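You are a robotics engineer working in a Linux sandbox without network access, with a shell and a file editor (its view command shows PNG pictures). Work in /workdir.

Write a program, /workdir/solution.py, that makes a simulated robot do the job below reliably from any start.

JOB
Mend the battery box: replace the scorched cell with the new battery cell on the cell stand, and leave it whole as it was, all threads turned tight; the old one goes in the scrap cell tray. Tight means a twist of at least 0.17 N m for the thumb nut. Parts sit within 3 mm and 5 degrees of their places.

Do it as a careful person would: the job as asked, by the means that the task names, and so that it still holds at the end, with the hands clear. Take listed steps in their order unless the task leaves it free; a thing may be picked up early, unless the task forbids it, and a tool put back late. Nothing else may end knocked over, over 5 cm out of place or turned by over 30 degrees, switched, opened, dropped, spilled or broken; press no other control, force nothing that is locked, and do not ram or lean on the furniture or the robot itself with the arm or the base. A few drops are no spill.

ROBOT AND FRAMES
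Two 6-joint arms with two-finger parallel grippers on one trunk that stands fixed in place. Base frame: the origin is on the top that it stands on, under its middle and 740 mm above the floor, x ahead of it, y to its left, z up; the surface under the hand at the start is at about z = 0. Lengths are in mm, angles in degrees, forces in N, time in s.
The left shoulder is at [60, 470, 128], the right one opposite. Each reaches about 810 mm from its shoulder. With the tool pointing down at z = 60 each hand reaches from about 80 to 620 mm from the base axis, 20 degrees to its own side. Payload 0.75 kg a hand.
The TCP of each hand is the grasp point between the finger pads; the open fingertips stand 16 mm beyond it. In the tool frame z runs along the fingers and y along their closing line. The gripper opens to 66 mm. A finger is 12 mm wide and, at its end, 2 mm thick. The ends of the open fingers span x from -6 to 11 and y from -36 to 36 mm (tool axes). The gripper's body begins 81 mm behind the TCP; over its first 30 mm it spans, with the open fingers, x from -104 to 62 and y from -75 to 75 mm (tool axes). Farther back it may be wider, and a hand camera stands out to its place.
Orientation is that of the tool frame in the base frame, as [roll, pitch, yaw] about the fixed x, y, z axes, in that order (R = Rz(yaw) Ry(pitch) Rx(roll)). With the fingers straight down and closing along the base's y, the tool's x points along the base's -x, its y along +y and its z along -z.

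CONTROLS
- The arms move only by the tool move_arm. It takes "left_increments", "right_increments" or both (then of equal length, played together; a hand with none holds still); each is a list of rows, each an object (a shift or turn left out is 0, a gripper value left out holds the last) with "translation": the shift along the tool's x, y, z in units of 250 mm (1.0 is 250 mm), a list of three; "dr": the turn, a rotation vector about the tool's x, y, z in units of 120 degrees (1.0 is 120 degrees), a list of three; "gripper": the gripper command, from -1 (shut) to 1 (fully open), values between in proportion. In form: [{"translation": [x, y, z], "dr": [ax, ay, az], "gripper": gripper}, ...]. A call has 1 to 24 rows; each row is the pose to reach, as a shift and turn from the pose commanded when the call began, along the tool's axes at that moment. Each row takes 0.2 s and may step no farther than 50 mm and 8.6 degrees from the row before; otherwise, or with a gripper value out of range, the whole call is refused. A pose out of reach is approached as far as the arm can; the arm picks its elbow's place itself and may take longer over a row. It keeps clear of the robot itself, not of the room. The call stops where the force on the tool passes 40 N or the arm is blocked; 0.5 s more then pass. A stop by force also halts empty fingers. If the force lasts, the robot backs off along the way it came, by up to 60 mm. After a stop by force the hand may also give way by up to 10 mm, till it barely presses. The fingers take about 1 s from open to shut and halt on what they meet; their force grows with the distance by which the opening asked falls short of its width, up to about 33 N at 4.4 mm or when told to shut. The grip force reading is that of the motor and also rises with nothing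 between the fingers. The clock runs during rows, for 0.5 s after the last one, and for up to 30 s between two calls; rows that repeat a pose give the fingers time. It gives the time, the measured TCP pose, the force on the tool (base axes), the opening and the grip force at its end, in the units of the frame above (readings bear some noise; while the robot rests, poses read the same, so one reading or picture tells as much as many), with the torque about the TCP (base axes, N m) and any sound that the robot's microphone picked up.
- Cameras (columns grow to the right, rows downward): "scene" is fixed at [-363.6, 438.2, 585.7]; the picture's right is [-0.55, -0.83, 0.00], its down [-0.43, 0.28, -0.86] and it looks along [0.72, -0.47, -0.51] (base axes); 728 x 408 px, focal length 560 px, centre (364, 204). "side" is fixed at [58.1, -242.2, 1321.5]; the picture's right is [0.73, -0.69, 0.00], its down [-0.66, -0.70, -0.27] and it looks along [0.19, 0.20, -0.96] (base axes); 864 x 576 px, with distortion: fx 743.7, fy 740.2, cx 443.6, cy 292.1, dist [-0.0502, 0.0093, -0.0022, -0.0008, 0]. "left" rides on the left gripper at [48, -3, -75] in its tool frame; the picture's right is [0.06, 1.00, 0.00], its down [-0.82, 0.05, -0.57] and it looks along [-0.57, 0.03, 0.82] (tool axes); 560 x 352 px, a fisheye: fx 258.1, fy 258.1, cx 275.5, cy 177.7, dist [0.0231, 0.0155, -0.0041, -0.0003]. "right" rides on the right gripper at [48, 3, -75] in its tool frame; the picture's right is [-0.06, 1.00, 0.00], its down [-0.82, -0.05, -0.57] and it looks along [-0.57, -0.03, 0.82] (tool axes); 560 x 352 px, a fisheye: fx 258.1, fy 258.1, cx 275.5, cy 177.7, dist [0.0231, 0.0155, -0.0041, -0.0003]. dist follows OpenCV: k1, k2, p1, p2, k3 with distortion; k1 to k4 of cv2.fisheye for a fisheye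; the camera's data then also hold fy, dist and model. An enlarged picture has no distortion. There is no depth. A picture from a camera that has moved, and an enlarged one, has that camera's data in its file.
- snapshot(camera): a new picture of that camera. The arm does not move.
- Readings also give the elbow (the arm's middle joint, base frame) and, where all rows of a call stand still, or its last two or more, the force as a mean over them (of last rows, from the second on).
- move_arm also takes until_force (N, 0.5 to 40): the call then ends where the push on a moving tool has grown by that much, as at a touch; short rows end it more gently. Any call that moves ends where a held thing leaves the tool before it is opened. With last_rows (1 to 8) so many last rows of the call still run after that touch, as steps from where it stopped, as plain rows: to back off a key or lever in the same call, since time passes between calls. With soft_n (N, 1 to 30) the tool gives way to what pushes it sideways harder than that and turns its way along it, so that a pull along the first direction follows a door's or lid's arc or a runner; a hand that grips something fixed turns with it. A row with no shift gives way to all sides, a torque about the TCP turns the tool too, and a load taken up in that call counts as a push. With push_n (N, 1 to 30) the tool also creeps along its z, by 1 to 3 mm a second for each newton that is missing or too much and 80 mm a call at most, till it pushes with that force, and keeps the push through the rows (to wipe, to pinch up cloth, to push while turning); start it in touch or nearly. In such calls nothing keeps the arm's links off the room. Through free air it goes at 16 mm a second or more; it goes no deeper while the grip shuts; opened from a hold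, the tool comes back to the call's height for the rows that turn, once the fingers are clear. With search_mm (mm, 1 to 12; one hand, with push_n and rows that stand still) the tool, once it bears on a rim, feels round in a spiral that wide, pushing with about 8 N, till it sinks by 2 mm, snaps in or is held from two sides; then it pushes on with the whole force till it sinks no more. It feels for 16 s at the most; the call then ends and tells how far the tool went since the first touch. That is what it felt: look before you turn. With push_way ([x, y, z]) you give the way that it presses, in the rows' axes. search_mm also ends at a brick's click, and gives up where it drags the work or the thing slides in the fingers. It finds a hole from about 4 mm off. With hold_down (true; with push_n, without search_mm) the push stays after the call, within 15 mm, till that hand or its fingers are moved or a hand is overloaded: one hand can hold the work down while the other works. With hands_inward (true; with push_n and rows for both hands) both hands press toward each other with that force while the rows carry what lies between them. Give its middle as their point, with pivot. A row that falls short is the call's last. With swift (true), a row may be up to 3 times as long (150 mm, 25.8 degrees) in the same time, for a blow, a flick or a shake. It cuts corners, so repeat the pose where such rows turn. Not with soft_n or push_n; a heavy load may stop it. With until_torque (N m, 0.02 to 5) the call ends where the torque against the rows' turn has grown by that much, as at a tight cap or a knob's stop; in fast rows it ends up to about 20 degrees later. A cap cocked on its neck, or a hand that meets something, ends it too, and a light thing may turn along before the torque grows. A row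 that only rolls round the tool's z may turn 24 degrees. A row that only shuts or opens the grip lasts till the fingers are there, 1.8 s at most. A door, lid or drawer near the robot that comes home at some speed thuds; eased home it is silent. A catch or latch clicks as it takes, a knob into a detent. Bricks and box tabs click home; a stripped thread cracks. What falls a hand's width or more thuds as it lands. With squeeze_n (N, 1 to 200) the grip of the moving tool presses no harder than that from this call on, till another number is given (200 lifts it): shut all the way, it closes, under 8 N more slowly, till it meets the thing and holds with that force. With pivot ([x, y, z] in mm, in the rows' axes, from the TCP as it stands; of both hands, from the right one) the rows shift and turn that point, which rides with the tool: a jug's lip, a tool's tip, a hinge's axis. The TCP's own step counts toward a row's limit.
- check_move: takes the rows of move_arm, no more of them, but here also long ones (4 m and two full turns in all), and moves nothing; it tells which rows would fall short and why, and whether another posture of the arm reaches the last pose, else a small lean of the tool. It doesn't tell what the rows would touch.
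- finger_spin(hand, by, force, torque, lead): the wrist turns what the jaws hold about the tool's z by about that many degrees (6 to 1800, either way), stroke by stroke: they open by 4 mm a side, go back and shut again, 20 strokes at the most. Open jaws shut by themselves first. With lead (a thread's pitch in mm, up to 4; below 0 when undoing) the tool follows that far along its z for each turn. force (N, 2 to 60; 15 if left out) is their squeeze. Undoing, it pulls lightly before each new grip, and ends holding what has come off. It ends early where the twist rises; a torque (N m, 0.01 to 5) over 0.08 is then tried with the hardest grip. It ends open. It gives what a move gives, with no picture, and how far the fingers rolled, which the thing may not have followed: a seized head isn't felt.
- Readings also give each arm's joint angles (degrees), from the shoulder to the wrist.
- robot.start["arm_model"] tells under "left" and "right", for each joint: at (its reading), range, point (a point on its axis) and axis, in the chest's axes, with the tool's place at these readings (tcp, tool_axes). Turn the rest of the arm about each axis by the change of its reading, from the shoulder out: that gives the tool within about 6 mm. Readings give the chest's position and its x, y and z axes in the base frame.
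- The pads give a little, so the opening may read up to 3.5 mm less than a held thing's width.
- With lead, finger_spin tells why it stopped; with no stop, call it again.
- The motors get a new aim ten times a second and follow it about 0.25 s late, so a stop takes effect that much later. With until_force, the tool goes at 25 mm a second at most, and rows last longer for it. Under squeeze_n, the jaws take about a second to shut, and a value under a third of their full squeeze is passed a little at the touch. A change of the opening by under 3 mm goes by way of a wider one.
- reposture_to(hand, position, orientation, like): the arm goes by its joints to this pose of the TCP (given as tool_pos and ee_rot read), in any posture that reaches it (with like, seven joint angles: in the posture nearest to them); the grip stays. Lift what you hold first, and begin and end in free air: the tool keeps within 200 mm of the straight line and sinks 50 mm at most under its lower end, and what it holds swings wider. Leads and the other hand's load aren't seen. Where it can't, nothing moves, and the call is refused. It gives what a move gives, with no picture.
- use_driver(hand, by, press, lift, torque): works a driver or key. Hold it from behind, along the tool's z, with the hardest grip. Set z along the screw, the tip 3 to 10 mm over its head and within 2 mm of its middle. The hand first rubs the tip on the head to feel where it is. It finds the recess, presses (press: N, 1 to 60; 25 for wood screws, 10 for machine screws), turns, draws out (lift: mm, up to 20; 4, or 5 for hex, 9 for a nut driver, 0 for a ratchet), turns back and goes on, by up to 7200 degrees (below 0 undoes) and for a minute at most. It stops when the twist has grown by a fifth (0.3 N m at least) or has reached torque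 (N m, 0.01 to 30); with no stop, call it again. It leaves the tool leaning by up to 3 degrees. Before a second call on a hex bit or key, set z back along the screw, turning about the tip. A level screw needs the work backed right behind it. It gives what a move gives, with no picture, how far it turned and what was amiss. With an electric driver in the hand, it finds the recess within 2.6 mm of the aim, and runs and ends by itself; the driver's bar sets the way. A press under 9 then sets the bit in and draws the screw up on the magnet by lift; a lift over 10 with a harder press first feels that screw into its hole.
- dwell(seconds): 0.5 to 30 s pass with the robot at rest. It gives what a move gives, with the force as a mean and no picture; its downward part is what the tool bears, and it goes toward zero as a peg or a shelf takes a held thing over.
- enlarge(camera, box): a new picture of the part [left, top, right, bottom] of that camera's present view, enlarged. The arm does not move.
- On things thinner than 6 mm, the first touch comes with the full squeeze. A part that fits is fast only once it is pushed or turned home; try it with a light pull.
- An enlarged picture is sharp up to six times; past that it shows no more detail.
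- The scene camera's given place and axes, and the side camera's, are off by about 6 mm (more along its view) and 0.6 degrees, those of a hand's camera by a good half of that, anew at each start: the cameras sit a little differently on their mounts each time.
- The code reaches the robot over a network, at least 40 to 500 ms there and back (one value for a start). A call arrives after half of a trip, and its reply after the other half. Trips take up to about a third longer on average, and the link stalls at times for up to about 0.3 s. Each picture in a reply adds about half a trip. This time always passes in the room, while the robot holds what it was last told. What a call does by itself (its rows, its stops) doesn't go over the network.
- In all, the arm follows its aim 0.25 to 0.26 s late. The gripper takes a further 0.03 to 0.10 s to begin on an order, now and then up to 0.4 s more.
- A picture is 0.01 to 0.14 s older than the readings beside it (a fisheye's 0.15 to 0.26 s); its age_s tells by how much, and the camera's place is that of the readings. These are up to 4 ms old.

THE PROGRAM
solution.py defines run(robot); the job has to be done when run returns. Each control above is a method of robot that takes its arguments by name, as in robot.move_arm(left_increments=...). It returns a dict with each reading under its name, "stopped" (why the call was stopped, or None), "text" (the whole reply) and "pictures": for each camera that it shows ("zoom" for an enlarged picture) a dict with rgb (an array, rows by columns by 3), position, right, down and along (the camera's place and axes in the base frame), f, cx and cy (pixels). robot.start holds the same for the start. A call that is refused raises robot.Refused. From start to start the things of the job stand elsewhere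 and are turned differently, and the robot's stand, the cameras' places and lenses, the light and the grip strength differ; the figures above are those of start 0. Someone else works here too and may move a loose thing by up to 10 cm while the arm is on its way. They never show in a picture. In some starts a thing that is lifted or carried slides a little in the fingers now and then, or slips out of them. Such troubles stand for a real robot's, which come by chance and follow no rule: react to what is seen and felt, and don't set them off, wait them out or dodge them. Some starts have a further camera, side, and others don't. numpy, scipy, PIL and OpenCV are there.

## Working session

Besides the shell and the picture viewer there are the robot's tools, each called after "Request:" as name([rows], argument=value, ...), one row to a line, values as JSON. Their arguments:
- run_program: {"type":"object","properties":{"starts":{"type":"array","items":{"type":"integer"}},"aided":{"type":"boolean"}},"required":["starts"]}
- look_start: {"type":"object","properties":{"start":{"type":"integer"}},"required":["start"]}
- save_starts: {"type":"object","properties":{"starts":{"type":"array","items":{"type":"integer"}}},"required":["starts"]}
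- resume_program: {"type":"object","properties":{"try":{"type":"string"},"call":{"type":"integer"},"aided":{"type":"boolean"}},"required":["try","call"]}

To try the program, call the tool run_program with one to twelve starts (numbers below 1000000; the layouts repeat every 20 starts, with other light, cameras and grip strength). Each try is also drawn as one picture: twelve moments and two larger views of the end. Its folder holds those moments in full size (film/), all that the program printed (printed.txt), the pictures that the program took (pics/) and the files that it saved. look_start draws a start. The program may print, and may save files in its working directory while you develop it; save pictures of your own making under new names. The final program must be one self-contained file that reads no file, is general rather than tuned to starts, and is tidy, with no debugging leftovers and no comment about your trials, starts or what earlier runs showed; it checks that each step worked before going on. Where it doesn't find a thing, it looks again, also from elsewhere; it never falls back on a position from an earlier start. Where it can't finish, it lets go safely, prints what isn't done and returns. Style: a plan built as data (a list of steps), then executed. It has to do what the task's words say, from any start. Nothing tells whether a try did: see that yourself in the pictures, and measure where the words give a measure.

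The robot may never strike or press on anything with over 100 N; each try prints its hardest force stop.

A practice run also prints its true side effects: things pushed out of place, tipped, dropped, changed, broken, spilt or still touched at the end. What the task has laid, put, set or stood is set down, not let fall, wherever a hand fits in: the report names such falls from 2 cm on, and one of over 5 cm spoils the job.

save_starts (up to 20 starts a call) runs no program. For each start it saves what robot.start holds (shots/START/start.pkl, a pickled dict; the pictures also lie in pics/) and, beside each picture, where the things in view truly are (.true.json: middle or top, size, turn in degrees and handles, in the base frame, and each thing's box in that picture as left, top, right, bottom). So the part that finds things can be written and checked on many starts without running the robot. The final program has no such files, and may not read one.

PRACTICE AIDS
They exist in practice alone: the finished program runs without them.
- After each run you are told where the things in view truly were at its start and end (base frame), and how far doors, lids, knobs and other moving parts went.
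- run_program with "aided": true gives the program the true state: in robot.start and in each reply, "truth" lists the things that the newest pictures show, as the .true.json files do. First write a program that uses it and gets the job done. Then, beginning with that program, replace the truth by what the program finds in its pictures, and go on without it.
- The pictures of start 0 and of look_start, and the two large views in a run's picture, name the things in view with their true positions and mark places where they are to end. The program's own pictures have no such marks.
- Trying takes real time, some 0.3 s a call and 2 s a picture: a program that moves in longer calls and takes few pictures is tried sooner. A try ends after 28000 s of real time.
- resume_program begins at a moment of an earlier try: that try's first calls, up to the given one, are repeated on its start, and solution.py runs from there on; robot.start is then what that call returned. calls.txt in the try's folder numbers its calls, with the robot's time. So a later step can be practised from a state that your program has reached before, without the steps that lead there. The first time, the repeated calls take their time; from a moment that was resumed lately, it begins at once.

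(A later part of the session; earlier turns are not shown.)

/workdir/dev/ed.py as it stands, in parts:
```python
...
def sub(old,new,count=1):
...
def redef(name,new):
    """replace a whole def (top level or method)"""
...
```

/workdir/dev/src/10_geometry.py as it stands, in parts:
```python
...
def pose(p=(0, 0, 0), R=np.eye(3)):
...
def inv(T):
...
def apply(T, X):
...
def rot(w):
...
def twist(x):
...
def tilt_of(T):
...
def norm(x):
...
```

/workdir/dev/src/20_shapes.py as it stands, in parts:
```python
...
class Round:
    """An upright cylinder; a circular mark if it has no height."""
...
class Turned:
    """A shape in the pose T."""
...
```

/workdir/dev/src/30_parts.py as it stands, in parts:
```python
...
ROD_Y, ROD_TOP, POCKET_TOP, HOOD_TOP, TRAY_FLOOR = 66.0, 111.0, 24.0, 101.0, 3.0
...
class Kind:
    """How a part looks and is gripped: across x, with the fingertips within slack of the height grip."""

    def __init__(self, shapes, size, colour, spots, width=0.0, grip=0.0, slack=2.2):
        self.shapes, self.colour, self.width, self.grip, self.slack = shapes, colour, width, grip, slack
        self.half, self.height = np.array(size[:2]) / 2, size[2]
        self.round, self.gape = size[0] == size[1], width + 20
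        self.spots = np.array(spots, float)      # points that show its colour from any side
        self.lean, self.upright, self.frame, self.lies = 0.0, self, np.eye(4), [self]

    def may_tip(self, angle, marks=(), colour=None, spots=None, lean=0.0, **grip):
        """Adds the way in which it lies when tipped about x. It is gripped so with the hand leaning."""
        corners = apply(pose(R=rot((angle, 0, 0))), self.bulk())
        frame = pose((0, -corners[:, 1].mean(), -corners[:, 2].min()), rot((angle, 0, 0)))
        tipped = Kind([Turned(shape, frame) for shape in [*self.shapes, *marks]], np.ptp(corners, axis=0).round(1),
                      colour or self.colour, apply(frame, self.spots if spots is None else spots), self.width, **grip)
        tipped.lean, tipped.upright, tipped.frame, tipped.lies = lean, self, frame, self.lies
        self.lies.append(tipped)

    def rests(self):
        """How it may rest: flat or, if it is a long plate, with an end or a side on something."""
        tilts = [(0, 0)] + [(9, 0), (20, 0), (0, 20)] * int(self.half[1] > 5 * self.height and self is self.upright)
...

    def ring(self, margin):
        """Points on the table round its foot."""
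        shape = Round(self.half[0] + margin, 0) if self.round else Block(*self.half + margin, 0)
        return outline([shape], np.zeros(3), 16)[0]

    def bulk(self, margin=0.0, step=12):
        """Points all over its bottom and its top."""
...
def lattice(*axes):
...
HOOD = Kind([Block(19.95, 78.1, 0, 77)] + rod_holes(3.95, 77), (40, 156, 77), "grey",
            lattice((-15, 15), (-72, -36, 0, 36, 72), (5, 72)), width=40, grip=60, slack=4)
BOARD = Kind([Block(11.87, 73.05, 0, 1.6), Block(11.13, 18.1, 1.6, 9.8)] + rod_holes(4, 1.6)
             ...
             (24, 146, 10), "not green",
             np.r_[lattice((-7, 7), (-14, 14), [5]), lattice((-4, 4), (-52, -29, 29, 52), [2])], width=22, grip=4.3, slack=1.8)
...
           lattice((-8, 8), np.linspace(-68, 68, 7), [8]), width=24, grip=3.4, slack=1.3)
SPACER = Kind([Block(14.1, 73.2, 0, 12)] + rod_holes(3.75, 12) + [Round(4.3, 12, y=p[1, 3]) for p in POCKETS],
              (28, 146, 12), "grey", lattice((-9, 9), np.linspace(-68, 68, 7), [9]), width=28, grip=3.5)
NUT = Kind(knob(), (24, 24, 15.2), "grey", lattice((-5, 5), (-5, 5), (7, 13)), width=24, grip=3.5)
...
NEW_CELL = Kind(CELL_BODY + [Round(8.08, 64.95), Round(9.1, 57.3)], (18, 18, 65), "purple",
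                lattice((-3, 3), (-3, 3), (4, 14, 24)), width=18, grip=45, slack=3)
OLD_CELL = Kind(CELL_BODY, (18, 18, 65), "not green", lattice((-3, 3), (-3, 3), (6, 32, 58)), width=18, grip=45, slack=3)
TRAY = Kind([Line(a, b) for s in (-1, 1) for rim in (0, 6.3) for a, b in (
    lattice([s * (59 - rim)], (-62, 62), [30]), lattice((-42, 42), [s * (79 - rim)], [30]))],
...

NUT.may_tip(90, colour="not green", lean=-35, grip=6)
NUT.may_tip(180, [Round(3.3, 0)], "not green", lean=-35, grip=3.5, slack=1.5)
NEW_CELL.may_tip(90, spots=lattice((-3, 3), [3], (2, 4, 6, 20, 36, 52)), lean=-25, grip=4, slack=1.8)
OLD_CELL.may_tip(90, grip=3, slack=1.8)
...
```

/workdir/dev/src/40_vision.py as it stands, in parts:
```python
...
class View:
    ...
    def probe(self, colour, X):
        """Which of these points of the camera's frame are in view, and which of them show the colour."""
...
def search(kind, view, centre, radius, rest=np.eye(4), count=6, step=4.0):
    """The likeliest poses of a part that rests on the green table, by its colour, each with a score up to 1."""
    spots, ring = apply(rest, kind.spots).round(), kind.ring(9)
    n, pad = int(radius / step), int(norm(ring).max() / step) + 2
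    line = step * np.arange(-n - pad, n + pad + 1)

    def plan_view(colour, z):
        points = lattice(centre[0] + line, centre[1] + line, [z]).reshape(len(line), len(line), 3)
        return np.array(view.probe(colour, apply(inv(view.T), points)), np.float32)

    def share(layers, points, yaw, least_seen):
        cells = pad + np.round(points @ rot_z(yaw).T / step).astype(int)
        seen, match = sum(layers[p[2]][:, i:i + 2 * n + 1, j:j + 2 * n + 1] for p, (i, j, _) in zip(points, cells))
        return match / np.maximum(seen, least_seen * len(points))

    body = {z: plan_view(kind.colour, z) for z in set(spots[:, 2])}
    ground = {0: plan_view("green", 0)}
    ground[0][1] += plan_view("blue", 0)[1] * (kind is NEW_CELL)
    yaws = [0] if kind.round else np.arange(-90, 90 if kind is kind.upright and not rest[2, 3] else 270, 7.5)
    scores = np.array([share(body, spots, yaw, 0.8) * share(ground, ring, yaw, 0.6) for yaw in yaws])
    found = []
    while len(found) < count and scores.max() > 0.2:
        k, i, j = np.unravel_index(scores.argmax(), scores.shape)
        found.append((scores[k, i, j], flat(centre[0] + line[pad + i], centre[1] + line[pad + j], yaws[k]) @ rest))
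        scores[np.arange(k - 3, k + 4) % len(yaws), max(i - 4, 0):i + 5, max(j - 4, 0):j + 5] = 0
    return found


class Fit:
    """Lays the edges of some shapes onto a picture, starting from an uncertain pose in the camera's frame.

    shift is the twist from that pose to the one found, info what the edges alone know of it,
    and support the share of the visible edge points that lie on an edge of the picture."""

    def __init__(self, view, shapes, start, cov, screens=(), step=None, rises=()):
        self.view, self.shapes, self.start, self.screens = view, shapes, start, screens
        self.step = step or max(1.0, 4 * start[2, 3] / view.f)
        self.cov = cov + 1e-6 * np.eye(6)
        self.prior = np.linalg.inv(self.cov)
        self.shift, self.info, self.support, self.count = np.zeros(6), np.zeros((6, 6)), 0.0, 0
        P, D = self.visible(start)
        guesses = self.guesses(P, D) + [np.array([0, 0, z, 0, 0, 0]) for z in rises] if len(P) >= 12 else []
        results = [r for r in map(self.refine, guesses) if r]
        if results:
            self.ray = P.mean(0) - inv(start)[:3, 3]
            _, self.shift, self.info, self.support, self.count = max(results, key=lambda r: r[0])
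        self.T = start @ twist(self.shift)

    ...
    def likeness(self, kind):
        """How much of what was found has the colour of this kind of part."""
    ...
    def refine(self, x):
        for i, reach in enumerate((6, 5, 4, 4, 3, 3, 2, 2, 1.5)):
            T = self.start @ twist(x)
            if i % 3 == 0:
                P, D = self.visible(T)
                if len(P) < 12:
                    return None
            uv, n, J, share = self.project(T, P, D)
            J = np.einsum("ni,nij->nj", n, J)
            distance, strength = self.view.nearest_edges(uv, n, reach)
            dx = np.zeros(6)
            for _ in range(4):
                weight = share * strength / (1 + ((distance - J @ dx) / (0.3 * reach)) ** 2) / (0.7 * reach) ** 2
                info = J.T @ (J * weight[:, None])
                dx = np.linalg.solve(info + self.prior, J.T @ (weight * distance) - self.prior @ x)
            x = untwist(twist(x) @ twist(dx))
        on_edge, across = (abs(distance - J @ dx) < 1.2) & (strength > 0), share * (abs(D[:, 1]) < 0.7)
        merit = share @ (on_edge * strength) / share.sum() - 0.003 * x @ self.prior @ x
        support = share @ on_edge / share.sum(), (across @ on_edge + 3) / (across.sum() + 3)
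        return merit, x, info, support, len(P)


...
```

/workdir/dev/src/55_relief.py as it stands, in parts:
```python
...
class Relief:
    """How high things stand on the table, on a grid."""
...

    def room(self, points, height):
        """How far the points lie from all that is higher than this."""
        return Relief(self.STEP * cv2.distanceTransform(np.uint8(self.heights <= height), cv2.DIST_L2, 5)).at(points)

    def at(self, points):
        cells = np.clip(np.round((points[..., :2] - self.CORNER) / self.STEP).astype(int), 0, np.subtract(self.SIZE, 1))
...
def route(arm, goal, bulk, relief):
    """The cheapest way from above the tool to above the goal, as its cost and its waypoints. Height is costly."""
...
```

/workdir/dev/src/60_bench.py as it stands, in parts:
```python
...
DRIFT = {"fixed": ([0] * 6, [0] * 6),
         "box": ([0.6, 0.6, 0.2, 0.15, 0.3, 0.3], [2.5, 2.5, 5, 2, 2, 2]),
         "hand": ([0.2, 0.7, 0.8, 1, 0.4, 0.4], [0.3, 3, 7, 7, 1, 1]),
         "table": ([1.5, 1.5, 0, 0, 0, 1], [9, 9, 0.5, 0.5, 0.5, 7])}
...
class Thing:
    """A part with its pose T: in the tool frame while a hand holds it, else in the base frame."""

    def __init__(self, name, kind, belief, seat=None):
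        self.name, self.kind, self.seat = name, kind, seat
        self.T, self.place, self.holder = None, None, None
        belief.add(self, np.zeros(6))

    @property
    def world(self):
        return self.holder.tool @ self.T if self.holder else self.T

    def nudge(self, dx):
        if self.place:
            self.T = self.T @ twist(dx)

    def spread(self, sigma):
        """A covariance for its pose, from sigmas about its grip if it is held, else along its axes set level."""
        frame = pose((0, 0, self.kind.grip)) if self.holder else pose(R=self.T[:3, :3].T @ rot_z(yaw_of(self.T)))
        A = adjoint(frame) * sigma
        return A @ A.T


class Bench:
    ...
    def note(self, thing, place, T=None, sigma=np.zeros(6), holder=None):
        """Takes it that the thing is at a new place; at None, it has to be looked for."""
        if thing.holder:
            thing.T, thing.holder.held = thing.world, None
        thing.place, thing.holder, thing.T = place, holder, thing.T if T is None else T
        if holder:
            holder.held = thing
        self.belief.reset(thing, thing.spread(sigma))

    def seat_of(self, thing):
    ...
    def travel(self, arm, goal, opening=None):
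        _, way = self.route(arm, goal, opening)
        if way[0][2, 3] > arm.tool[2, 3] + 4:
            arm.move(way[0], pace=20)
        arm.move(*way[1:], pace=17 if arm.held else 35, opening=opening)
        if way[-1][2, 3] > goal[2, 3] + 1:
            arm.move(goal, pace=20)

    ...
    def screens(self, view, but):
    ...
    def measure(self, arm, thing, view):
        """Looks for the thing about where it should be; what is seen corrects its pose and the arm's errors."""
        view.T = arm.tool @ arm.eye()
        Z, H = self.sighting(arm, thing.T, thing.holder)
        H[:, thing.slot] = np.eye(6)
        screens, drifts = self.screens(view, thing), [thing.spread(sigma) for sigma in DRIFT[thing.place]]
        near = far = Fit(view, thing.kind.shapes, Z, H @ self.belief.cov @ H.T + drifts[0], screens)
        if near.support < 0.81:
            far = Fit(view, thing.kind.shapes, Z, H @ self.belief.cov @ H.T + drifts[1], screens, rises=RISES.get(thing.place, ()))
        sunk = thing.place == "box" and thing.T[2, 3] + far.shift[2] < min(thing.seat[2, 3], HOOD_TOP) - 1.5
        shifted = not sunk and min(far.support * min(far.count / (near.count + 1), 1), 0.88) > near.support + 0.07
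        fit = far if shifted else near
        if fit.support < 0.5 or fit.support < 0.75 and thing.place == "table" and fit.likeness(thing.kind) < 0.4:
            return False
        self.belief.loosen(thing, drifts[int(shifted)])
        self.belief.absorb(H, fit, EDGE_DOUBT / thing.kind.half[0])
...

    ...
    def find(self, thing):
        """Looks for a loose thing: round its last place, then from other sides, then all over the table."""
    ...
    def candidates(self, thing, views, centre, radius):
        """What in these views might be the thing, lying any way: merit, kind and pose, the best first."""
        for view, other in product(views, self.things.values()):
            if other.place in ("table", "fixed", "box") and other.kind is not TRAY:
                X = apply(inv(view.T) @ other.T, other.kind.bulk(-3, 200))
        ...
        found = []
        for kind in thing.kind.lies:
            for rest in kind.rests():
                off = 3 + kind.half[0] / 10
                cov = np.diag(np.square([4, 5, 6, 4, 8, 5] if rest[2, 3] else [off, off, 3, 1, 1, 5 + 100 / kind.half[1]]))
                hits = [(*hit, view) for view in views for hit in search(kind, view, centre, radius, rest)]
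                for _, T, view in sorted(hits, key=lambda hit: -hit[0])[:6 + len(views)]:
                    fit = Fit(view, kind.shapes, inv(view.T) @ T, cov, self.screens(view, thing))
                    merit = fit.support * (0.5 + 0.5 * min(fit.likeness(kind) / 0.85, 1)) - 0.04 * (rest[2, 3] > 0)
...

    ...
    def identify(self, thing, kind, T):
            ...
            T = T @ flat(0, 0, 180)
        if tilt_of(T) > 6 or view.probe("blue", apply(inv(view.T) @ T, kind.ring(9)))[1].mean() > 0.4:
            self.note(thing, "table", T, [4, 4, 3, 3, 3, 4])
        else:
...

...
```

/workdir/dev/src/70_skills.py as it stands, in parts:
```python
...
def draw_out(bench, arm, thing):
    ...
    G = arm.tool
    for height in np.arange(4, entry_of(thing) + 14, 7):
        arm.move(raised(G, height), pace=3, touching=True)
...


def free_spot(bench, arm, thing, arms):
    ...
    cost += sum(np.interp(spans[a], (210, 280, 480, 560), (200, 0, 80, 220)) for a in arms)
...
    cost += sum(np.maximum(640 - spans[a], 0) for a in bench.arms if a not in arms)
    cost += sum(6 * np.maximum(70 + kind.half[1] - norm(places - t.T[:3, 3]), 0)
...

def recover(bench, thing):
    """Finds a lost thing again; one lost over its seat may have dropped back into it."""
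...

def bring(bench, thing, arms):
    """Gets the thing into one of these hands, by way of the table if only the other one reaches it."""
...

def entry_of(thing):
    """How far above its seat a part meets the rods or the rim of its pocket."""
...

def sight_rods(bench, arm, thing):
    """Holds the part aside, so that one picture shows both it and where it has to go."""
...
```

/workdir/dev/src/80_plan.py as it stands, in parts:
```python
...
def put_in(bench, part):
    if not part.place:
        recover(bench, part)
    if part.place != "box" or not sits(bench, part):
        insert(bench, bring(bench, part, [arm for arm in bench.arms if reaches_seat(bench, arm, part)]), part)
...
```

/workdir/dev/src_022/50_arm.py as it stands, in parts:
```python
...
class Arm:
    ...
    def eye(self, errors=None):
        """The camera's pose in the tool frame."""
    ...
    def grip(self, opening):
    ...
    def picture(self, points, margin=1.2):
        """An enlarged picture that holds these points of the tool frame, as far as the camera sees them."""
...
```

```bash
cd /workdir/dev && cp -r src src_024 && cat > /tmp/e.py <<'EOF'
from ed import *
# --- spots: no room cost
sub('''    cost += 0 * np.maximum(2.4 * kind.half[1] - snug.room(places, kind.grip + 60), 0)
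''','')
sub('''    def room(self, points, height):
        """How far the points lie from all that is higher than this."""
        return Relief(self.STEP * cv2.distanceTransform(np.uint8(self.heights <= height), cv2.DIST_L2, 5)).at(points)

''','')
# --- fit
sub('''        support = share @ on_edge / share.sum(), (across @ on_edge + 3) / (across.sum() + 3)
        return merit, x, info, support, len(P)
''','''        return merit, x, info, share @ on_edge / share.sum(), (across @ on_edge + 3) / (across.sum() + 3), len(P)
''')
sub('''        self.shift, self.info, self.support, self.count = np.zeros(6), np.zeros((6, 6)), 0.0, 0
''','''        self.shift, self.info, self.support, self.endwise, self.count = np.zeros(6), np.zeros((6, 6)), 0.0, 0.0, 0
''')
sub('_, self.shift, self.info, self.support, self.count = max','_, self.shift, self.info, self.support, self.endwise, self.count = max')
sub('''    shift is the twist from that pose to the one found, info what the edges alone know of it,
    and support the share of the visible edge points that lie on an edge of the picture."""''','''    shift is the twist from that pose to the one found and info what the edges alone know of it. support is the
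    share of the visible edge points that lie on an edge of the picture, endwise that share for edges across y."""''')
sub('''    ground = {0: plan_view("green", 0)}
    ground[0][1] += plan_view("blue", 0)[1] * (kind is NEW_CELL)
    yaws = [0] if kind.round else np.arange(-90, 90 if kind is kind.upright and not rest[2, 3] else 270, 7.5)
''','''    ground = {0: np.max([plan_view(colour, 0) for colour in kind.upright.ground], 0)}
    yaws = [0] if kind.round else np.arange(0, 360 if rest[2, 3] else kind.period, 7.5) - 90
''')
# --- kinds
sub('''    """How a part looks and is gripped: across x, with the fingertips within slack of the height grip."""

    def __init__(self, shapes, size, colour, spots, width=0.0, grip=0.0, slack=2.2):
        self.shapes, self.colour, self.width, self.grip, self.slack = shapes, colour, width, grip, slack
        self.half, self.height = np.array(size[:2]) / 2, size[2]
        self.round, self.gape = size[0] == size[1], width + 20
        self.spots = np.array(spots, float)      # points that show its colour from any side
        self.lean, self.upright, self.frame, self.lies = 0.0, self, np.eye(4), [self]
''','''    """How a part looks and is gripped: across x, with the fingertips within slack of the height grip."""

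    def __init__(self, shapes, size, colour, spots, width=0.0, grip=0.0, slack=2.2, leeway=0.0, ground=("green",)):
        self.shapes, self.colour, self.width, self.grip, self.slack = shapes, colour, width, grip, slack
        self.half, self.height = np.array(size[:2]) / 2, size[2]
        self.round, self.gape = size[0] == size[1], width + 20
        self.period = 20 if self.round else 180      # a turn that leaves it as it is
        self.spots = np.array(spots, float)          # points that show its colour from any side
        self.leeway = leeway                         # how far from its middle it can be gripped
        self.ground = ground                         # the colours of what it may stand on
        self.lean, self.upright, self.frame, self.lies = 0.0, self, np.eye(4), [self]
''')
redef('may_tip','''
    def may_tip(self, angle, marks=(), colour=None, spots=None, lean=0.0, **grip):
        """Adds the way in which it lies with its top tipped toward y. A hand that grips it with a lean can right it."""
        corners = apply(pose(R=rot((-angle, 0, 0))), self.bulk())
        frame = pose((0, -corners[:, 1].mean(), -corners[:, 2].min()), rot((-angle, 0, 0)))
        tipped = Kind([Turned(shape, frame) for shape in [*self.shapes, *marks]], np.ptp(corners, axis=0).round(1),
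                      colour or self.colour, apply(frame, self.spots if spots is None else spots), self.width, **grip)
        tipped.lean, tipped.upright, tipped.frame, tipped.lies = lean, self, frame, self.lies
        tipped.period *= 2 if lean else 1
        self.lies.append(tipped)
''')
sub('''    def ring(self, margin):''','''    def skews(self):
        """Changes to the plain grip for where room is short: along the part, and leaning. The first is none."""
        return [pose((0, y * self.leeway, self.grip), rot((lean, 0, 0))) @ pose((0, 0, -self.grip))
                for y, lean in lattice((0, -1, 1), (0, -25, 25))[:9 if self.leeway else 1]]

    def ring(self, margin):''')
sub('width=40, grip=60, slack=4)','width=40, grip=60, slack=4, leeway=15)')
sub('''[2])], width=22, grip=4.3, slack=1.8)''','''[2])],
             width=22, grip=4.3, slack=1.8, leeway=10)''')
sub('width=24, grip=3.4, slack=1.3)','width=24, grip=3.4, slack=1.3, leeway=35)')
sub('[9]), width=28, grip=3.5)','[9]), width=28, grip=3.5, leeway=35)')
sub('''(4, 14, 24)), width=18, grip=45, slack=3)''','''(4, 14, 24)), width=18, grip=45, slack=3, ground=("green", "blue"))''')
sub('''(6, 32, 58)), width=18, grip=45, slack=3)''','''(6, 32, 58)),
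                width=18, grip=45, slack=3, ground=("green", "red"))''')
sub('''NUT.may_tip(90, colour="not green", lean=-35, grip=6)
NUT.may_tip(180, [Round(3.3, 0)], "not green", lean=-35, grip=3.5, slack=1.5)
NEW_CELL.may_tip(90, spots=lattice((-3, 3), [3], (2, 4, 6, 20, 36, 52)), lean=-25, grip=4, slack=1.8)
''','''NUT.may_tip(90, colour="not green", lean=-38, grip=8)
NUT.may_tip(180, [Round(3.3, 0)], "not green", lean=-35, grip=5.5, slack=1.8)
NEW_CELL.may_tip(90, spots=lattice((-3, 3), [-3], (2, 4, 6, 20, 36, 52)), lean=-30, grip=5, slack=1.8)
''')
# --- bench
sub('''         "box": ([0.6''','''         "carrier": ([0.6, 0.6, 0, 0, 0.2, 0.3], [2, 2, 0, 0, 0.3, 1]),
         "box": ([0.6''')
sub('''        self.T, self.place, self.holder = None, None, None
''','''        self.T, self.place, self.holder = None, None, None
        self.awry = False       # held so that it has to be set down and gripped anew
''')
sub('''            thing.T, thing.holder.held = thing.world, None
''','''            thing.T, thing.holder.held, thing.awry = thing.world, None, False
''')
sub('''        _, way = self.route(arm, goal, opening)
''','''        opening = None if arm.held else opening
        _, way = self.route(arm, goal, opening)
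''')
sub('''        screens, drifts = self.screens(view, thing), [thing.spread(sigma) for sigma in DRIFT[thing.place]]
''','''        screens, drifts = self.screens(view, thing), [*map(thing.spread, DRIFT.get(thing.name, DRIFT[thing.place]))]
''')
sub('''        if fit.support < 0.5 or fit.support < 0.75 and thing.place == "table" and fit.likeness(thing.kind) < 0.4:
            return False
''','''        strayed = thing.place == "table" and not thing.kind.round and (shifted or fit.endwise < 0.38)
        if strayed or fit.support < (0.6 if thing.kind.width else 0.5):
            return False
''')
sub('''        for view, other in product(views, self.things.values()):
''','''        def rated(kind, view, T, sigma):
            fit = Fit(view, kind.shapes, inv(view.T) @ T, np.diag(np.square(sigma)), self.screens(view, thing))
            merit = min(fit.support, fit.endwise + 0.25) * (0.5 + 0.5 * min(fit.likeness(kind) / 0.85, 1))
            return merit * (fit.count > 30) - 0.04 * (tilt_of(T) > 3), kind, view.T @ fit.T

        found = []
        if thing.seat is not None and abs(self.seat_of(thing)[:2, 3] - centre).max() < radius:
            perches = lattice([0], [0], np.arange(0, thing.entry + 4, 5), (0, -7, 7), [0], [0])
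            found += [rated(thing.kind.upright, view, self.seat_of(thing) @ twist(perch), [2, 2, 3, 3, 3, 2])
                      for view, perch in product(views, perches)]
        for view, other in product(views, self.things.values()):
''')
sub('''        found = []
        for kind in thing.kind.lies:
            for rest in kind.rests():
                off = 3 + kind.half[0] / 10
                cov = np.diag(np.square([4, 5, 6, 4, 8, 5] if rest[2, 3] else [off, off, 3, 1, 1, 5 + 100 / kind.half[1]]))
                hits = [(*hit, view) for view in views for hit in search(kind, view, centre, radius, rest)]
                for _, T, view in sorted(hits, key=lambda hit: -hit[0])[:6 + len(views)]:
                    fit = Fit(view, kind.shapes, inv(view.T) @ T, cov, self.screens(view, thing))
                    merit = fit.support * (0.5 + 0.5 * min(fit.likeness(kind) / 0.85, 1)) - 0.04 * (rest[2, 3] > 0)
                    found.append((merit, kind, view.T @ fit.T))
''','''        for kind in thing.kind.lies:
            for rest in kind.rests():
                sigma = [4, 5, 6, 4, 8, 5] if rest[2, 3] else [3 + kind.half[0] / 10] * 2 + [3, 1, 1, 5 + 100 / kind.half[1]]
                hits = [(*hit, view) for view in views for hit in search(kind, view, centre, radius, rest)]
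                hits.sort(key=lambda hit: -hit[0])
                found += [rated(kind, view, T, sigma) for _, T, view in hits[:6 + len(views)]]
''')
sub('''        if tilt_of(T) > 6 or view.probe("blue", apply(inv(view.T) @ T, kind.ring(9)))[1].mean() > 0.4:
''','''        if thing.seat is not None and norm(T[:2, 3] - self.seat_of(thing)[:2, 3]) < 12:
            self.note(thing, "box", T, DRIFT["box"][1])
        elif tilt_of(T) > 6 or view.probe("green", apply(inv(view.T) @ T, kind.ring(9)))[1].mean() < 0.2:
''')
sub('''    def nudge(self, dx):
        if self.place:''','''    @property
    def entry(self):
        """How far above its seat it meets the rods or the rim of its pocket."""
        if self.kind.upright in (NEW_CELL, OLD_CELL):
            return POCKET_TOP - self.seat[2, 3]
        return ROD_TOP - (HOOD_TOP - 3 if self.kind is HOOD else self.seat[2, 3])

    def nudge(self, dx):
        if self.place:''')
s=open('src/70_skills.py').read()
a=s.index('def entry_of');e=s.index('def sight_rods');s=s[:a]+s[e:]
a=s.index('def recover');e=s.index('def bring');s=s[:a]+s[e:]
open('src/70_skills.py','w').write(s.replace('entry_of(thing)','thing.entry'))
sub('        recover(bench, part)\n','        bench.find(part)\n')
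EOF
PYTHONPATH=. python3 /tmp/e.py; grep -n "best_turn\|grip_pose\|can_pick\|hover(" src/*.py | cut -c1-170
```

```text
src/70_skills.py:3:def grip_pose(arm, kind, T, offset=TIP_X):
src/70_skills.py:15:    return reaches(arm, grip_pose(arm, thing.kind, bench.seat_of(thing)), ROD_TOP + HEADROOM - thing.seat[2, 3])
src/70_skills.py:18:def best_turn(arm, kind, T, relief):
src/70_skills.py:22:        G = grip_pose(arm, kind, T @ flat(0, 0, turn))
src/70_skills.py:29:def can_pick(bench, arm, thing):
src/70_skills.py:32:    return best_turn(arm, thing.kind, thing.T, bench.relief) is not None
src/70_skills.py:61:def hover(bench, arm, thing):
src/70_skills.py:65:    bench.travel(arm, raised(grip_pose(arm, kind, thing.T, -20), kind.height - kind.grip + 30), kind.gape)
src/70_skills.py:72:    hover(bench, arm, thing)
src/70_skills.py:75:        G = grip_pose(arm, kind, thing.T, offset)
src/70_skills.py:79:        if (abs(inv(grip_pose(arm, kind, thing.T, offset)) @ arm.tool)[:3, 3] < slack + extra).all():
src/70_skills.py:111:    bench.note(thing, thing.place, best_turn(arm, thing.kind, thing.T, bench.standing(10, [thing])), [2, 2, 0.1, 0.1, 0.1, 1])
src/70_skills.py:152:        turned = [best_turn(a, kind, flat(x, y, turn), snug) for a in arms]
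src/70_skills.py:155:        hands = np.vstack([apply(grip_pose(a, kind, T), hand_bulk(kind.gape)) for a, T in zip(arms, turned)])
src/70_skills.py:188:            able = [arm for arm in bench.arms if can_pick(bench, arm, thing)]
src/70_skills.py:229:    hover(bench, arm, thing)
src/80_plan.py:119:    arms = [arm for arm in bench.arms if best_turn(arm, cell.kind, tray.T, bench.relief) is not None]
src/80_plan.py:121:    spot = best_turn(arm, cell.kind, raised(tray.T, TRAY_FLOOR), bench.standing(10))
src/80_plan.py:124:    set_down(bench, arm, best_turn(arm, cell.kind, raised(tray.T, TRAY_FLOOR), bench.standing(10)), "tray")
```

```bash
cd /workdir/dev; wc -l src/*; cat src/10_geometry.py src/20_shapes.py src/30_parts.py
```

```text
  108 src/10_geometry.py
  103 src/20_shapes.py
  110 src/30_parts.py
  244 src/40_vision.py
  249 src/50_arm.py
  102 src/55_relief.py
  255 src/60_bench.py
  303 src/70_skills.py
  213 src/80_plan.py
 1687 total
from functools import cached_property
from itertools import product

import cv2
import numpy as np
from scipy.spatial.transform import Rotation

RAD = np.pi / 180


class Trouble(Exception):
    """A step did not work out."""


class Slip(Trouble):
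    def __init__(self, thing):
        super().__init__(f"the {thing.name} has slipped out of the fingers")
        self.thing = thing


# ---------------------------------------------------------------- geometry (mm, degrees)

def pose(p=(0, 0, 0), R=np.eye(3)):
    T = np.eye(4)
    T[:3, :3], T[:3, 3] = R, p
    return T


def inv(T):
    return pose(-T[:3, :3].T @ T[:3, 3], T[:3, :3].T)


def apply(T, X):
    return np.asarray(X, float) @ T[:3, :3].T + T[:3, 3]


def rot(w):
    return cv2.Rodrigues(RAD * np.array(w, float))[0]


def rot_y(a):
    c, s = np.cos(a * RAD), np.sin(a * RAD)
    return np.array([[c, 0, s], [0, 1, 0], [-s, 0, c]])


def rot_z(a):
    c, s = np.cos(a * RAD), np.sin(a * RAD)
    return np.array([[c, -s, 0], [s, c, 0], [0, 0, 1]])


def twist(x):
    return pose(x[:3], rot(x[3:]))


def untwist(T):
    return np.r_[T[:3, 3], Rotation.from_matrix(T[:3, :3]).as_rotvec(degrees=True)]


def adjoint(T):
    """Carries a small twist from the frame T into the frame that T is given in."""
    A = np.zeros((6, 6))
    A[:3, :3] = A[3:, 3:] = T[:3, :3]
    A[:3, 3:] = RAD * np.cross(T[:3, 3], T[:3, :3].T).T
    return A


def between(A, B, t):
    turn = untwist(inv(A) @ B)[3:]
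    return pose(A[:3, 3] + t * (B[:3, 3] - A[:3, 3]), A[:3, :3] @ rot(t * turn))


def raised(T, dz):
    return pose((0, 0, dz)) @ T


def at_height(T, z):
    return raised(T, z - T[2, 3])


def flat(x, y, yaw, z=0.0):
    return pose((x, y, z), rot_z(yaw))


def yaw_of(T):
    return np.arctan2(T[1, 0], T[0, 0]) / RAD


def tilt_of(T):
    return np.arccos(np.clip(T[2, 2], -1, 1)) / RAD


def wrap(a, period=360):
    return (a + period / 2) % period - period / 2


def pointing_down(p, heading, lean=0.0):
    """Tool pose whose camera faces the heading; the fingers lean that way by lean."""
    return pose(p, rot_z(heading) @ rot_y(180 - lean))


def heading_of(T):
    return np.arctan2(-T[0, 1], T[1, 1]) / RAD


def norm(x):
    return np.linalg.norm(x, axis=-1)


# ---------------------------------------------------------------- shapes
# Each shape gives points and tangents along its edges, and the span over which rays run inside it.

def segment(a, b, step):
    a, b = np.array(a, float), np.array(b, float)
    n = max(int(norm(b - a) / step), 1)
    return a + np.outer((np.arange(n) + 0.5) / n, b - a), np.tile((b - a) / norm(b - a), (n, 1))


class Line:
    solid = False

    def __init__(self, a, b):
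        self.a, self.b = a, b

    def edges(self, eye, step):
        return [segment(self.a, self.b, step / 2)]


class Block:
    """An upright box; a rectangular mark if it has no height."""

    def __init__(self, half_x, half_y, z0, z1=None, x=0.0, y=0.0):
        self.solid = z1 is not None
        self.lo = np.array([x - half_x, y - half_y, z0])
        self.hi = np.array([x + half_x, y + half_y, z1 if self.solid else z0])

    def edges(self, eye, step):
        (x0, y0, z0), (x1, y1, z1) = self.lo, self.hi
        c = [(x0, y0), (x1, y0), (x1, y1), (x0, y1)]
        out = [segment((*c[i], z), (*c[i - 1], z), step) for z in (z1, z0)[:1 + self.solid] for i in range(4)]
        return out + [segment((*p, z0), (*p, z1), step) for p in c if z1 - z0 > 3]

    def span(self, eye, D, shrink):
        a, b = (self.lo + shrink - eye) / D, (self.hi - shrink - eye) / D
        return np.minimum(a, b).max(1), np.maximum(a, b).min(1)


class Screen(Block):
    """A box that hides things but whose own edges are too faint to go by."""

    def edges(self, eye, step):
        return []


class Round:
    """An upright cylinder; a circular mark if it has no height."""

    def __init__(self, r, z0, z1=None, x=0.0, y=0.0):
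        self.solid = z1 is not None
        self.r, self.z0, self.z1, self.c = r, z0, z1 if self.solid else z0, np.array([x, y])

    def edges(self, eye, step):
        a = np.linspace(0, 2 * np.pi, max(16, int(10 * self.r / step)), endpoint=False)
        ring = self.c + self.r * np.c_[np.cos(a), np.sin(a)]
        out = [(np.c_[ring, 0 * a + z], np.c_[-np.sin(a), np.cos(a), 0 * a])
               for z in (self.z1, self.z0)[:1 + self.solid]]
        e = eye[:2] - self.c
        if self.z1 - self.z0 > 3 and norm(e) > self.r:
            for side in (-1, 1):
                b = np.arctan2(e[1], e[0]) + side * np.arccos(self.r / norm(e))
                p = self.c + self.r * np.array([np.cos(b), np.sin(b)])
                out.append(segment((*p, self.z0), (*p, self.z1), step))
        return out

    def span(self, eye, D, shrink):
        e = eye[:2] - self.c
        A, B = (D[:, :2] ** 2).sum(1), D[:, :2] @ e
        root = np.sqrt(np.maximum(B * B - A * (e @ e - (self.r - shrink) ** 2), 0))
        a, b = (self.z0 + shrink - eye[2]) / D[:, 2], (self.z1 - shrink - eye[2]) / D[:, 2]
        return np.maximum((-B - root) / A, np.minimum(a, b)), np.minimum((root - B) / A, np.maximum(a, b))


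class Turned:
    """A shape in the pose T."""

    def __init__(self, shape, T):
        self.shape, self.solid, self.T = shape, shape.solid, T

    def edges(self, eye, step):
        return [(apply(self.T, P), D @ self.T[:3, :3].T) for P, D in self.shape.edges(apply(inv(self.T), eye), step)]

    def span(self, eye, D, shrink):
        return self.shape.span(apply(inv(self.T), eye), D @ self.T[:3, :3], shrink)


def outline(shapes, eye, step):
    parts = [edge for shape in shapes for edge in shape.edges(eye, step)]
    return np.vstack([p for p, _ in parts]), np.vstack([d for _, d in parts])


def hidden(shapes, eye, P, shrink=0.08):
    """Which of the points lie behind one of the shapes as seen from the eye."""
    D = P - eye
    D = np.where(abs(D) < 1e-9, 1e-9, D)
    out = np.zeros(len(P), bool)
    for shape in shapes:
        if shape.solid:
            t0, t1 = shape.span(eye, D, shrink)
            out |= (t0 < t1) & (t0 < 1) & (t1 > 0)
    return out


# ---------------------------------------------------------------- the parts
# A part's frame lies under its middle, with y along it. Heights in the box count from the table.

ROD_Y, ROD_TOP, POCKET_TOP, HOOD_TOP, TRAY_FLOOR = 66.0, 111.0, 24.0, 101.0, 3.0
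POCKETS = [pose((0, 23.0 * i, 12.0)) for i in range(-2, 3)]
THREAD_TURNS, THREAD_PITCH = 6.0, 1.0


class Kind:
    """How a part looks and is gripped: across x, with the fingertips within slack of the height grip."""

    def __init__(self, shapes, size, colour, spots, width=0.0, grip=0.0, slack=2.2, leeway=0.0, ground=("green",)):
        self.shapes, self.colour, self.width, self.grip, self.slack = shapes, colour, width, grip, slack
        self.half, self.height = np.array(size[:2]) / 2, size[2]
        self.round, self.gape = size[0] == size[1], width + 20
        self.period = 20 if self.round else 180      # a turn that leaves it as it is
        self.spots = np.array(spots, float)          # points that show its colour from any side
        self.leeway = leeway                         # how far from its middle it can be gripped
        self.ground = ground                         # the colours of what it may stand on
        self.lean, self.upright, self.frame, self.lies = 0.0, self, np.eye(4), [self]

    def may_tip(self, angle, marks=(), colour=None, spots=None, lean=0.0, **grip):
        """Adds the way in which it lies with its top tipped toward y. A hand that grips it with a lean can right it."""
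        corners = apply(pose(R=rot((-angle, 0, 0))), self.bulk())
        frame = pose((0, -corners[:, 1].mean(), -corners[:, 2].min()), rot((-angle, 0, 0)))
        tipped = Kind([Turned(shape, frame) for shape in [*self.shapes, *marks]], np.ptp(corners, axis=0).round(1),
                      colour or self.colour, apply(frame, self.spots if spots is None else spots), self.width, **grip)
        tipped.lean, tipped.upright, tipped.frame, tipped.lies = lean, self, frame, self.lies
        tipped.period *= 2 if lean else 1
        self.lies.append(tipped)

    def rests(self):
        """How it may rest: flat or, if it is a long plate, with an end or a side on something."""
        tilts = [(0, 0)] + [(9, 0), (20, 0), (0, 20)] * int(self.half[1] > 5 * self.height and self is self.upright)
        return [pose((0, 0, self.half[::-1] @ np.sin(RAD * np.array(t))), rot((*t, 0))) for t in tilts]

    def skews(self):
        """Changes to the plain grip for where room is short: along the part, and leaning. The first is none."""
        return [pose((0, y * self.leeway, self.grip), rot((lean, 0, 0))) @ pose((0, 0, -self.grip))
                for y, lean in lattice((0, -1, 1), (0, -25, 25))[:9 if self.leeway else 1]]

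    def ring(self, margin):
        """Points on the table round its foot."""
        shape = Round(self.half[0] + margin, 0) if self.round else Block(*self.half + margin, 0)
        return outline([shape], np.zeros(3), 16)[0]

    def bulk(self, margin=0.0, step=12):
        """Points all over its bottom and its top."""
        xs, ys = (np.linspace(-h, h, 2 + int(2 * h / step)) for h in self.half + margin)
        return lattice(xs, ys, (0, self.height))


def lattice(*axes):
    return np.stack(np.meshgrid(*axes, indexing="ij"), -1).reshape(-1, len(axes)).astype(float)


def rod_holes(r, z):
    return [Round(r, z, y=y) for y in (-ROD_Y, ROD_Y)]


def knob(y=0.0, z=0.0):
    return [Round(11.93, z + 4.2, z + 15.2, y=y), Round(7, z, z + 4.2, y=y), Round(3.3, z + 15.2, y=y)]


NEST = Kind([Block(37.6, 104.4, 0, 8), Screen(26.5, 84.5, 8, 17.5), Block(22.2, 80.2, 17.5)], (75, 209, 18), None, [])
CARRIER = Kind([Block(20, 78, 8, POCKET_TOP)] + [Round(3, POCKET_TOP, ROD_TOP - 0.8, y=y) for y in (-ROD_Y, ROD_Y)],
               (40, 156, ROD_TOP), None, [])
BOX = Kind(NEST.shapes + [Block(20, 78, 8, POCKET_TOP), Block(20, 78, POCKET_TOP, HOOD_TOP)]
           + knob(-ROD_Y, HOOD_TOP) + knob(ROD_Y, HOOD_TOP), (75, 209, 117), "grey",
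           np.r_[lattice((-30, 30), (-96, -48, 0, 48, 96), [5]), lattice((-13, 13), (-70, -35, 0, 35, 70), (50, 95))])
HOOD = Kind([Block(19.95, 78.1, 0, 77)] + rod_holes(3.95, 77), (40, 156, 77), "grey",
            lattice((-15, 15), (-72, -36, 0, 36, 72), (5, 72)), width=40, grip=60, slack=4, leeway=15)
BOARD = Kind([Block(11.87, 73.05, 0, 1.6), Block(11.13, 18.1, 1.6, 9.8)] + rod_holes(4, 1.6)
             + [Block(6.15, 4.13, 1.8, y=y) for y in (-52.15, 52.15)]
             + [Block(3.1, 4.03, 2.6, x=x, y=y) for x, y in lattice((-4.5, 4.5), (-29.2, 29.2))],
             (24, 146, 10), "not green",
             np.r_[lattice((-7, 7), (-14, 14), [5]), lattice((-4, 4), (-52, -29, 29, 52), [2])],
             width=22, grip=4.3, slack=1.8, leeway=10)
BAR = Kind([Block(11.9, 73.1, 0.3, 7.7), Block(4.06, 56.1, 8)] + rod_holes(3.93, 7.7), (24, 146, 8), "not green",
           lattice((-8, 8), np.linspace(-68, 68, 7), [8]), width=24, grip=3.4, slack=1.3, leeway=35)
SPACER = Kind([Block(14.1, 73.2, 0, 12)] + rod_holes(3.75, 12) + [Round(4.3, 12, y=p[1, 3]) for p in POCKETS],
              (28, 146, 12), "grey", lattice((-9, 9), np.linspace(-68, 68, 7), [9]), width=28, grip=3.5, leeway=35)
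NUT = Kind(knob(), (24, 24, 15.2), "grey", lattice((-5, 5), (-5, 5), (7, 13)), width=24, grip=3.5)
CELL_BODY = [Round(9.1, 1.1, 64.2), Round(3.77, 65)]
NEW_CELL = Kind(CELL_BODY + [Round(8.08, 64.95), Round(9.1, 57.3)], (18, 18, 65), "purple",
                lattice((-3, 3), (-3, 3), (4, 14, 24)), width=18, grip=45, slack=3, ground=("green", "blue"))
OLD_CELL = Kind(CELL_BODY, (18, 18, 65), "not green", lattice((-3, 3), (-3, 3), (6, 32, 58)),
                width=18, grip=45, slack=3, ground=("green", "red"))
TRAY = Kind([Line(a, b) for s in (-1, 1) for rim in (0, 6.3) for a, b in (
    lattice([s * (59 - rim)], (-62, 62), [30]), lattice((-42, 42), [s * (79 - rim)], [30]))],
    (118, 158, 30), "red", lattice((-48, -16, 16, 48), (-68, -34, 0, 34, 68), [28]))

NUT.may_tip(90, colour="not green", lean=-38, grip=8)
NUT.may_tip(180, [Round(3.3, 0)], "not green", lean=-35, grip=5.5, slack=1.8)
NEW_CELL.may_tip(90, spots=lattice((-3, 3), [-3], (2, 4, 6, 20, 36, 52)), lean=-30, grip=5, slack=1.8)
OLD_CELL.may_tip(90, grip=3, slack=1.8)
BAR.may_tip(180, [Round(3.4, 0.3, y=p[1, 3]) for p in POCKETS])
SPACER.may_tip(180, rod_holes(3.75, 0) + [Round(9.8, 0, y=p[1, 3]) for p in POCKETS])

# Each thing with its seat on the carrier; a nut's is where its thread takes.
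INVENTORY = [
    ("box", BOX, None), ("nest", NEST, None), ("carrier", CARRIER, pose()), ("tray", TRAY, None),
    ("new cell", NEW_CELL, None), ("scorched cell", OLD_CELL, None),
    ("spacer", SPACER, pose((0, 0, 68))), ("bar", BAR, pose((0, 0, 80))), ("board", BOARD, pose((0, 0, 88))),
    ("hood", HOOD, pose((0, 0, POCKET_TOP))),
    ("left nut", NUT, pose((0, ROD_Y, HOOD_TOP + THREAD_TURNS * THREAD_PITCH))),
    ("right nut", NUT, pose((0, -ROD_Y, HOOD_TOP + THREAD_TURNS * THREAD_PITCH))),
] + [(f"cell {i}", OLD_CELL, pocket) for i, pocket in enumerate(POCKETS)]
```

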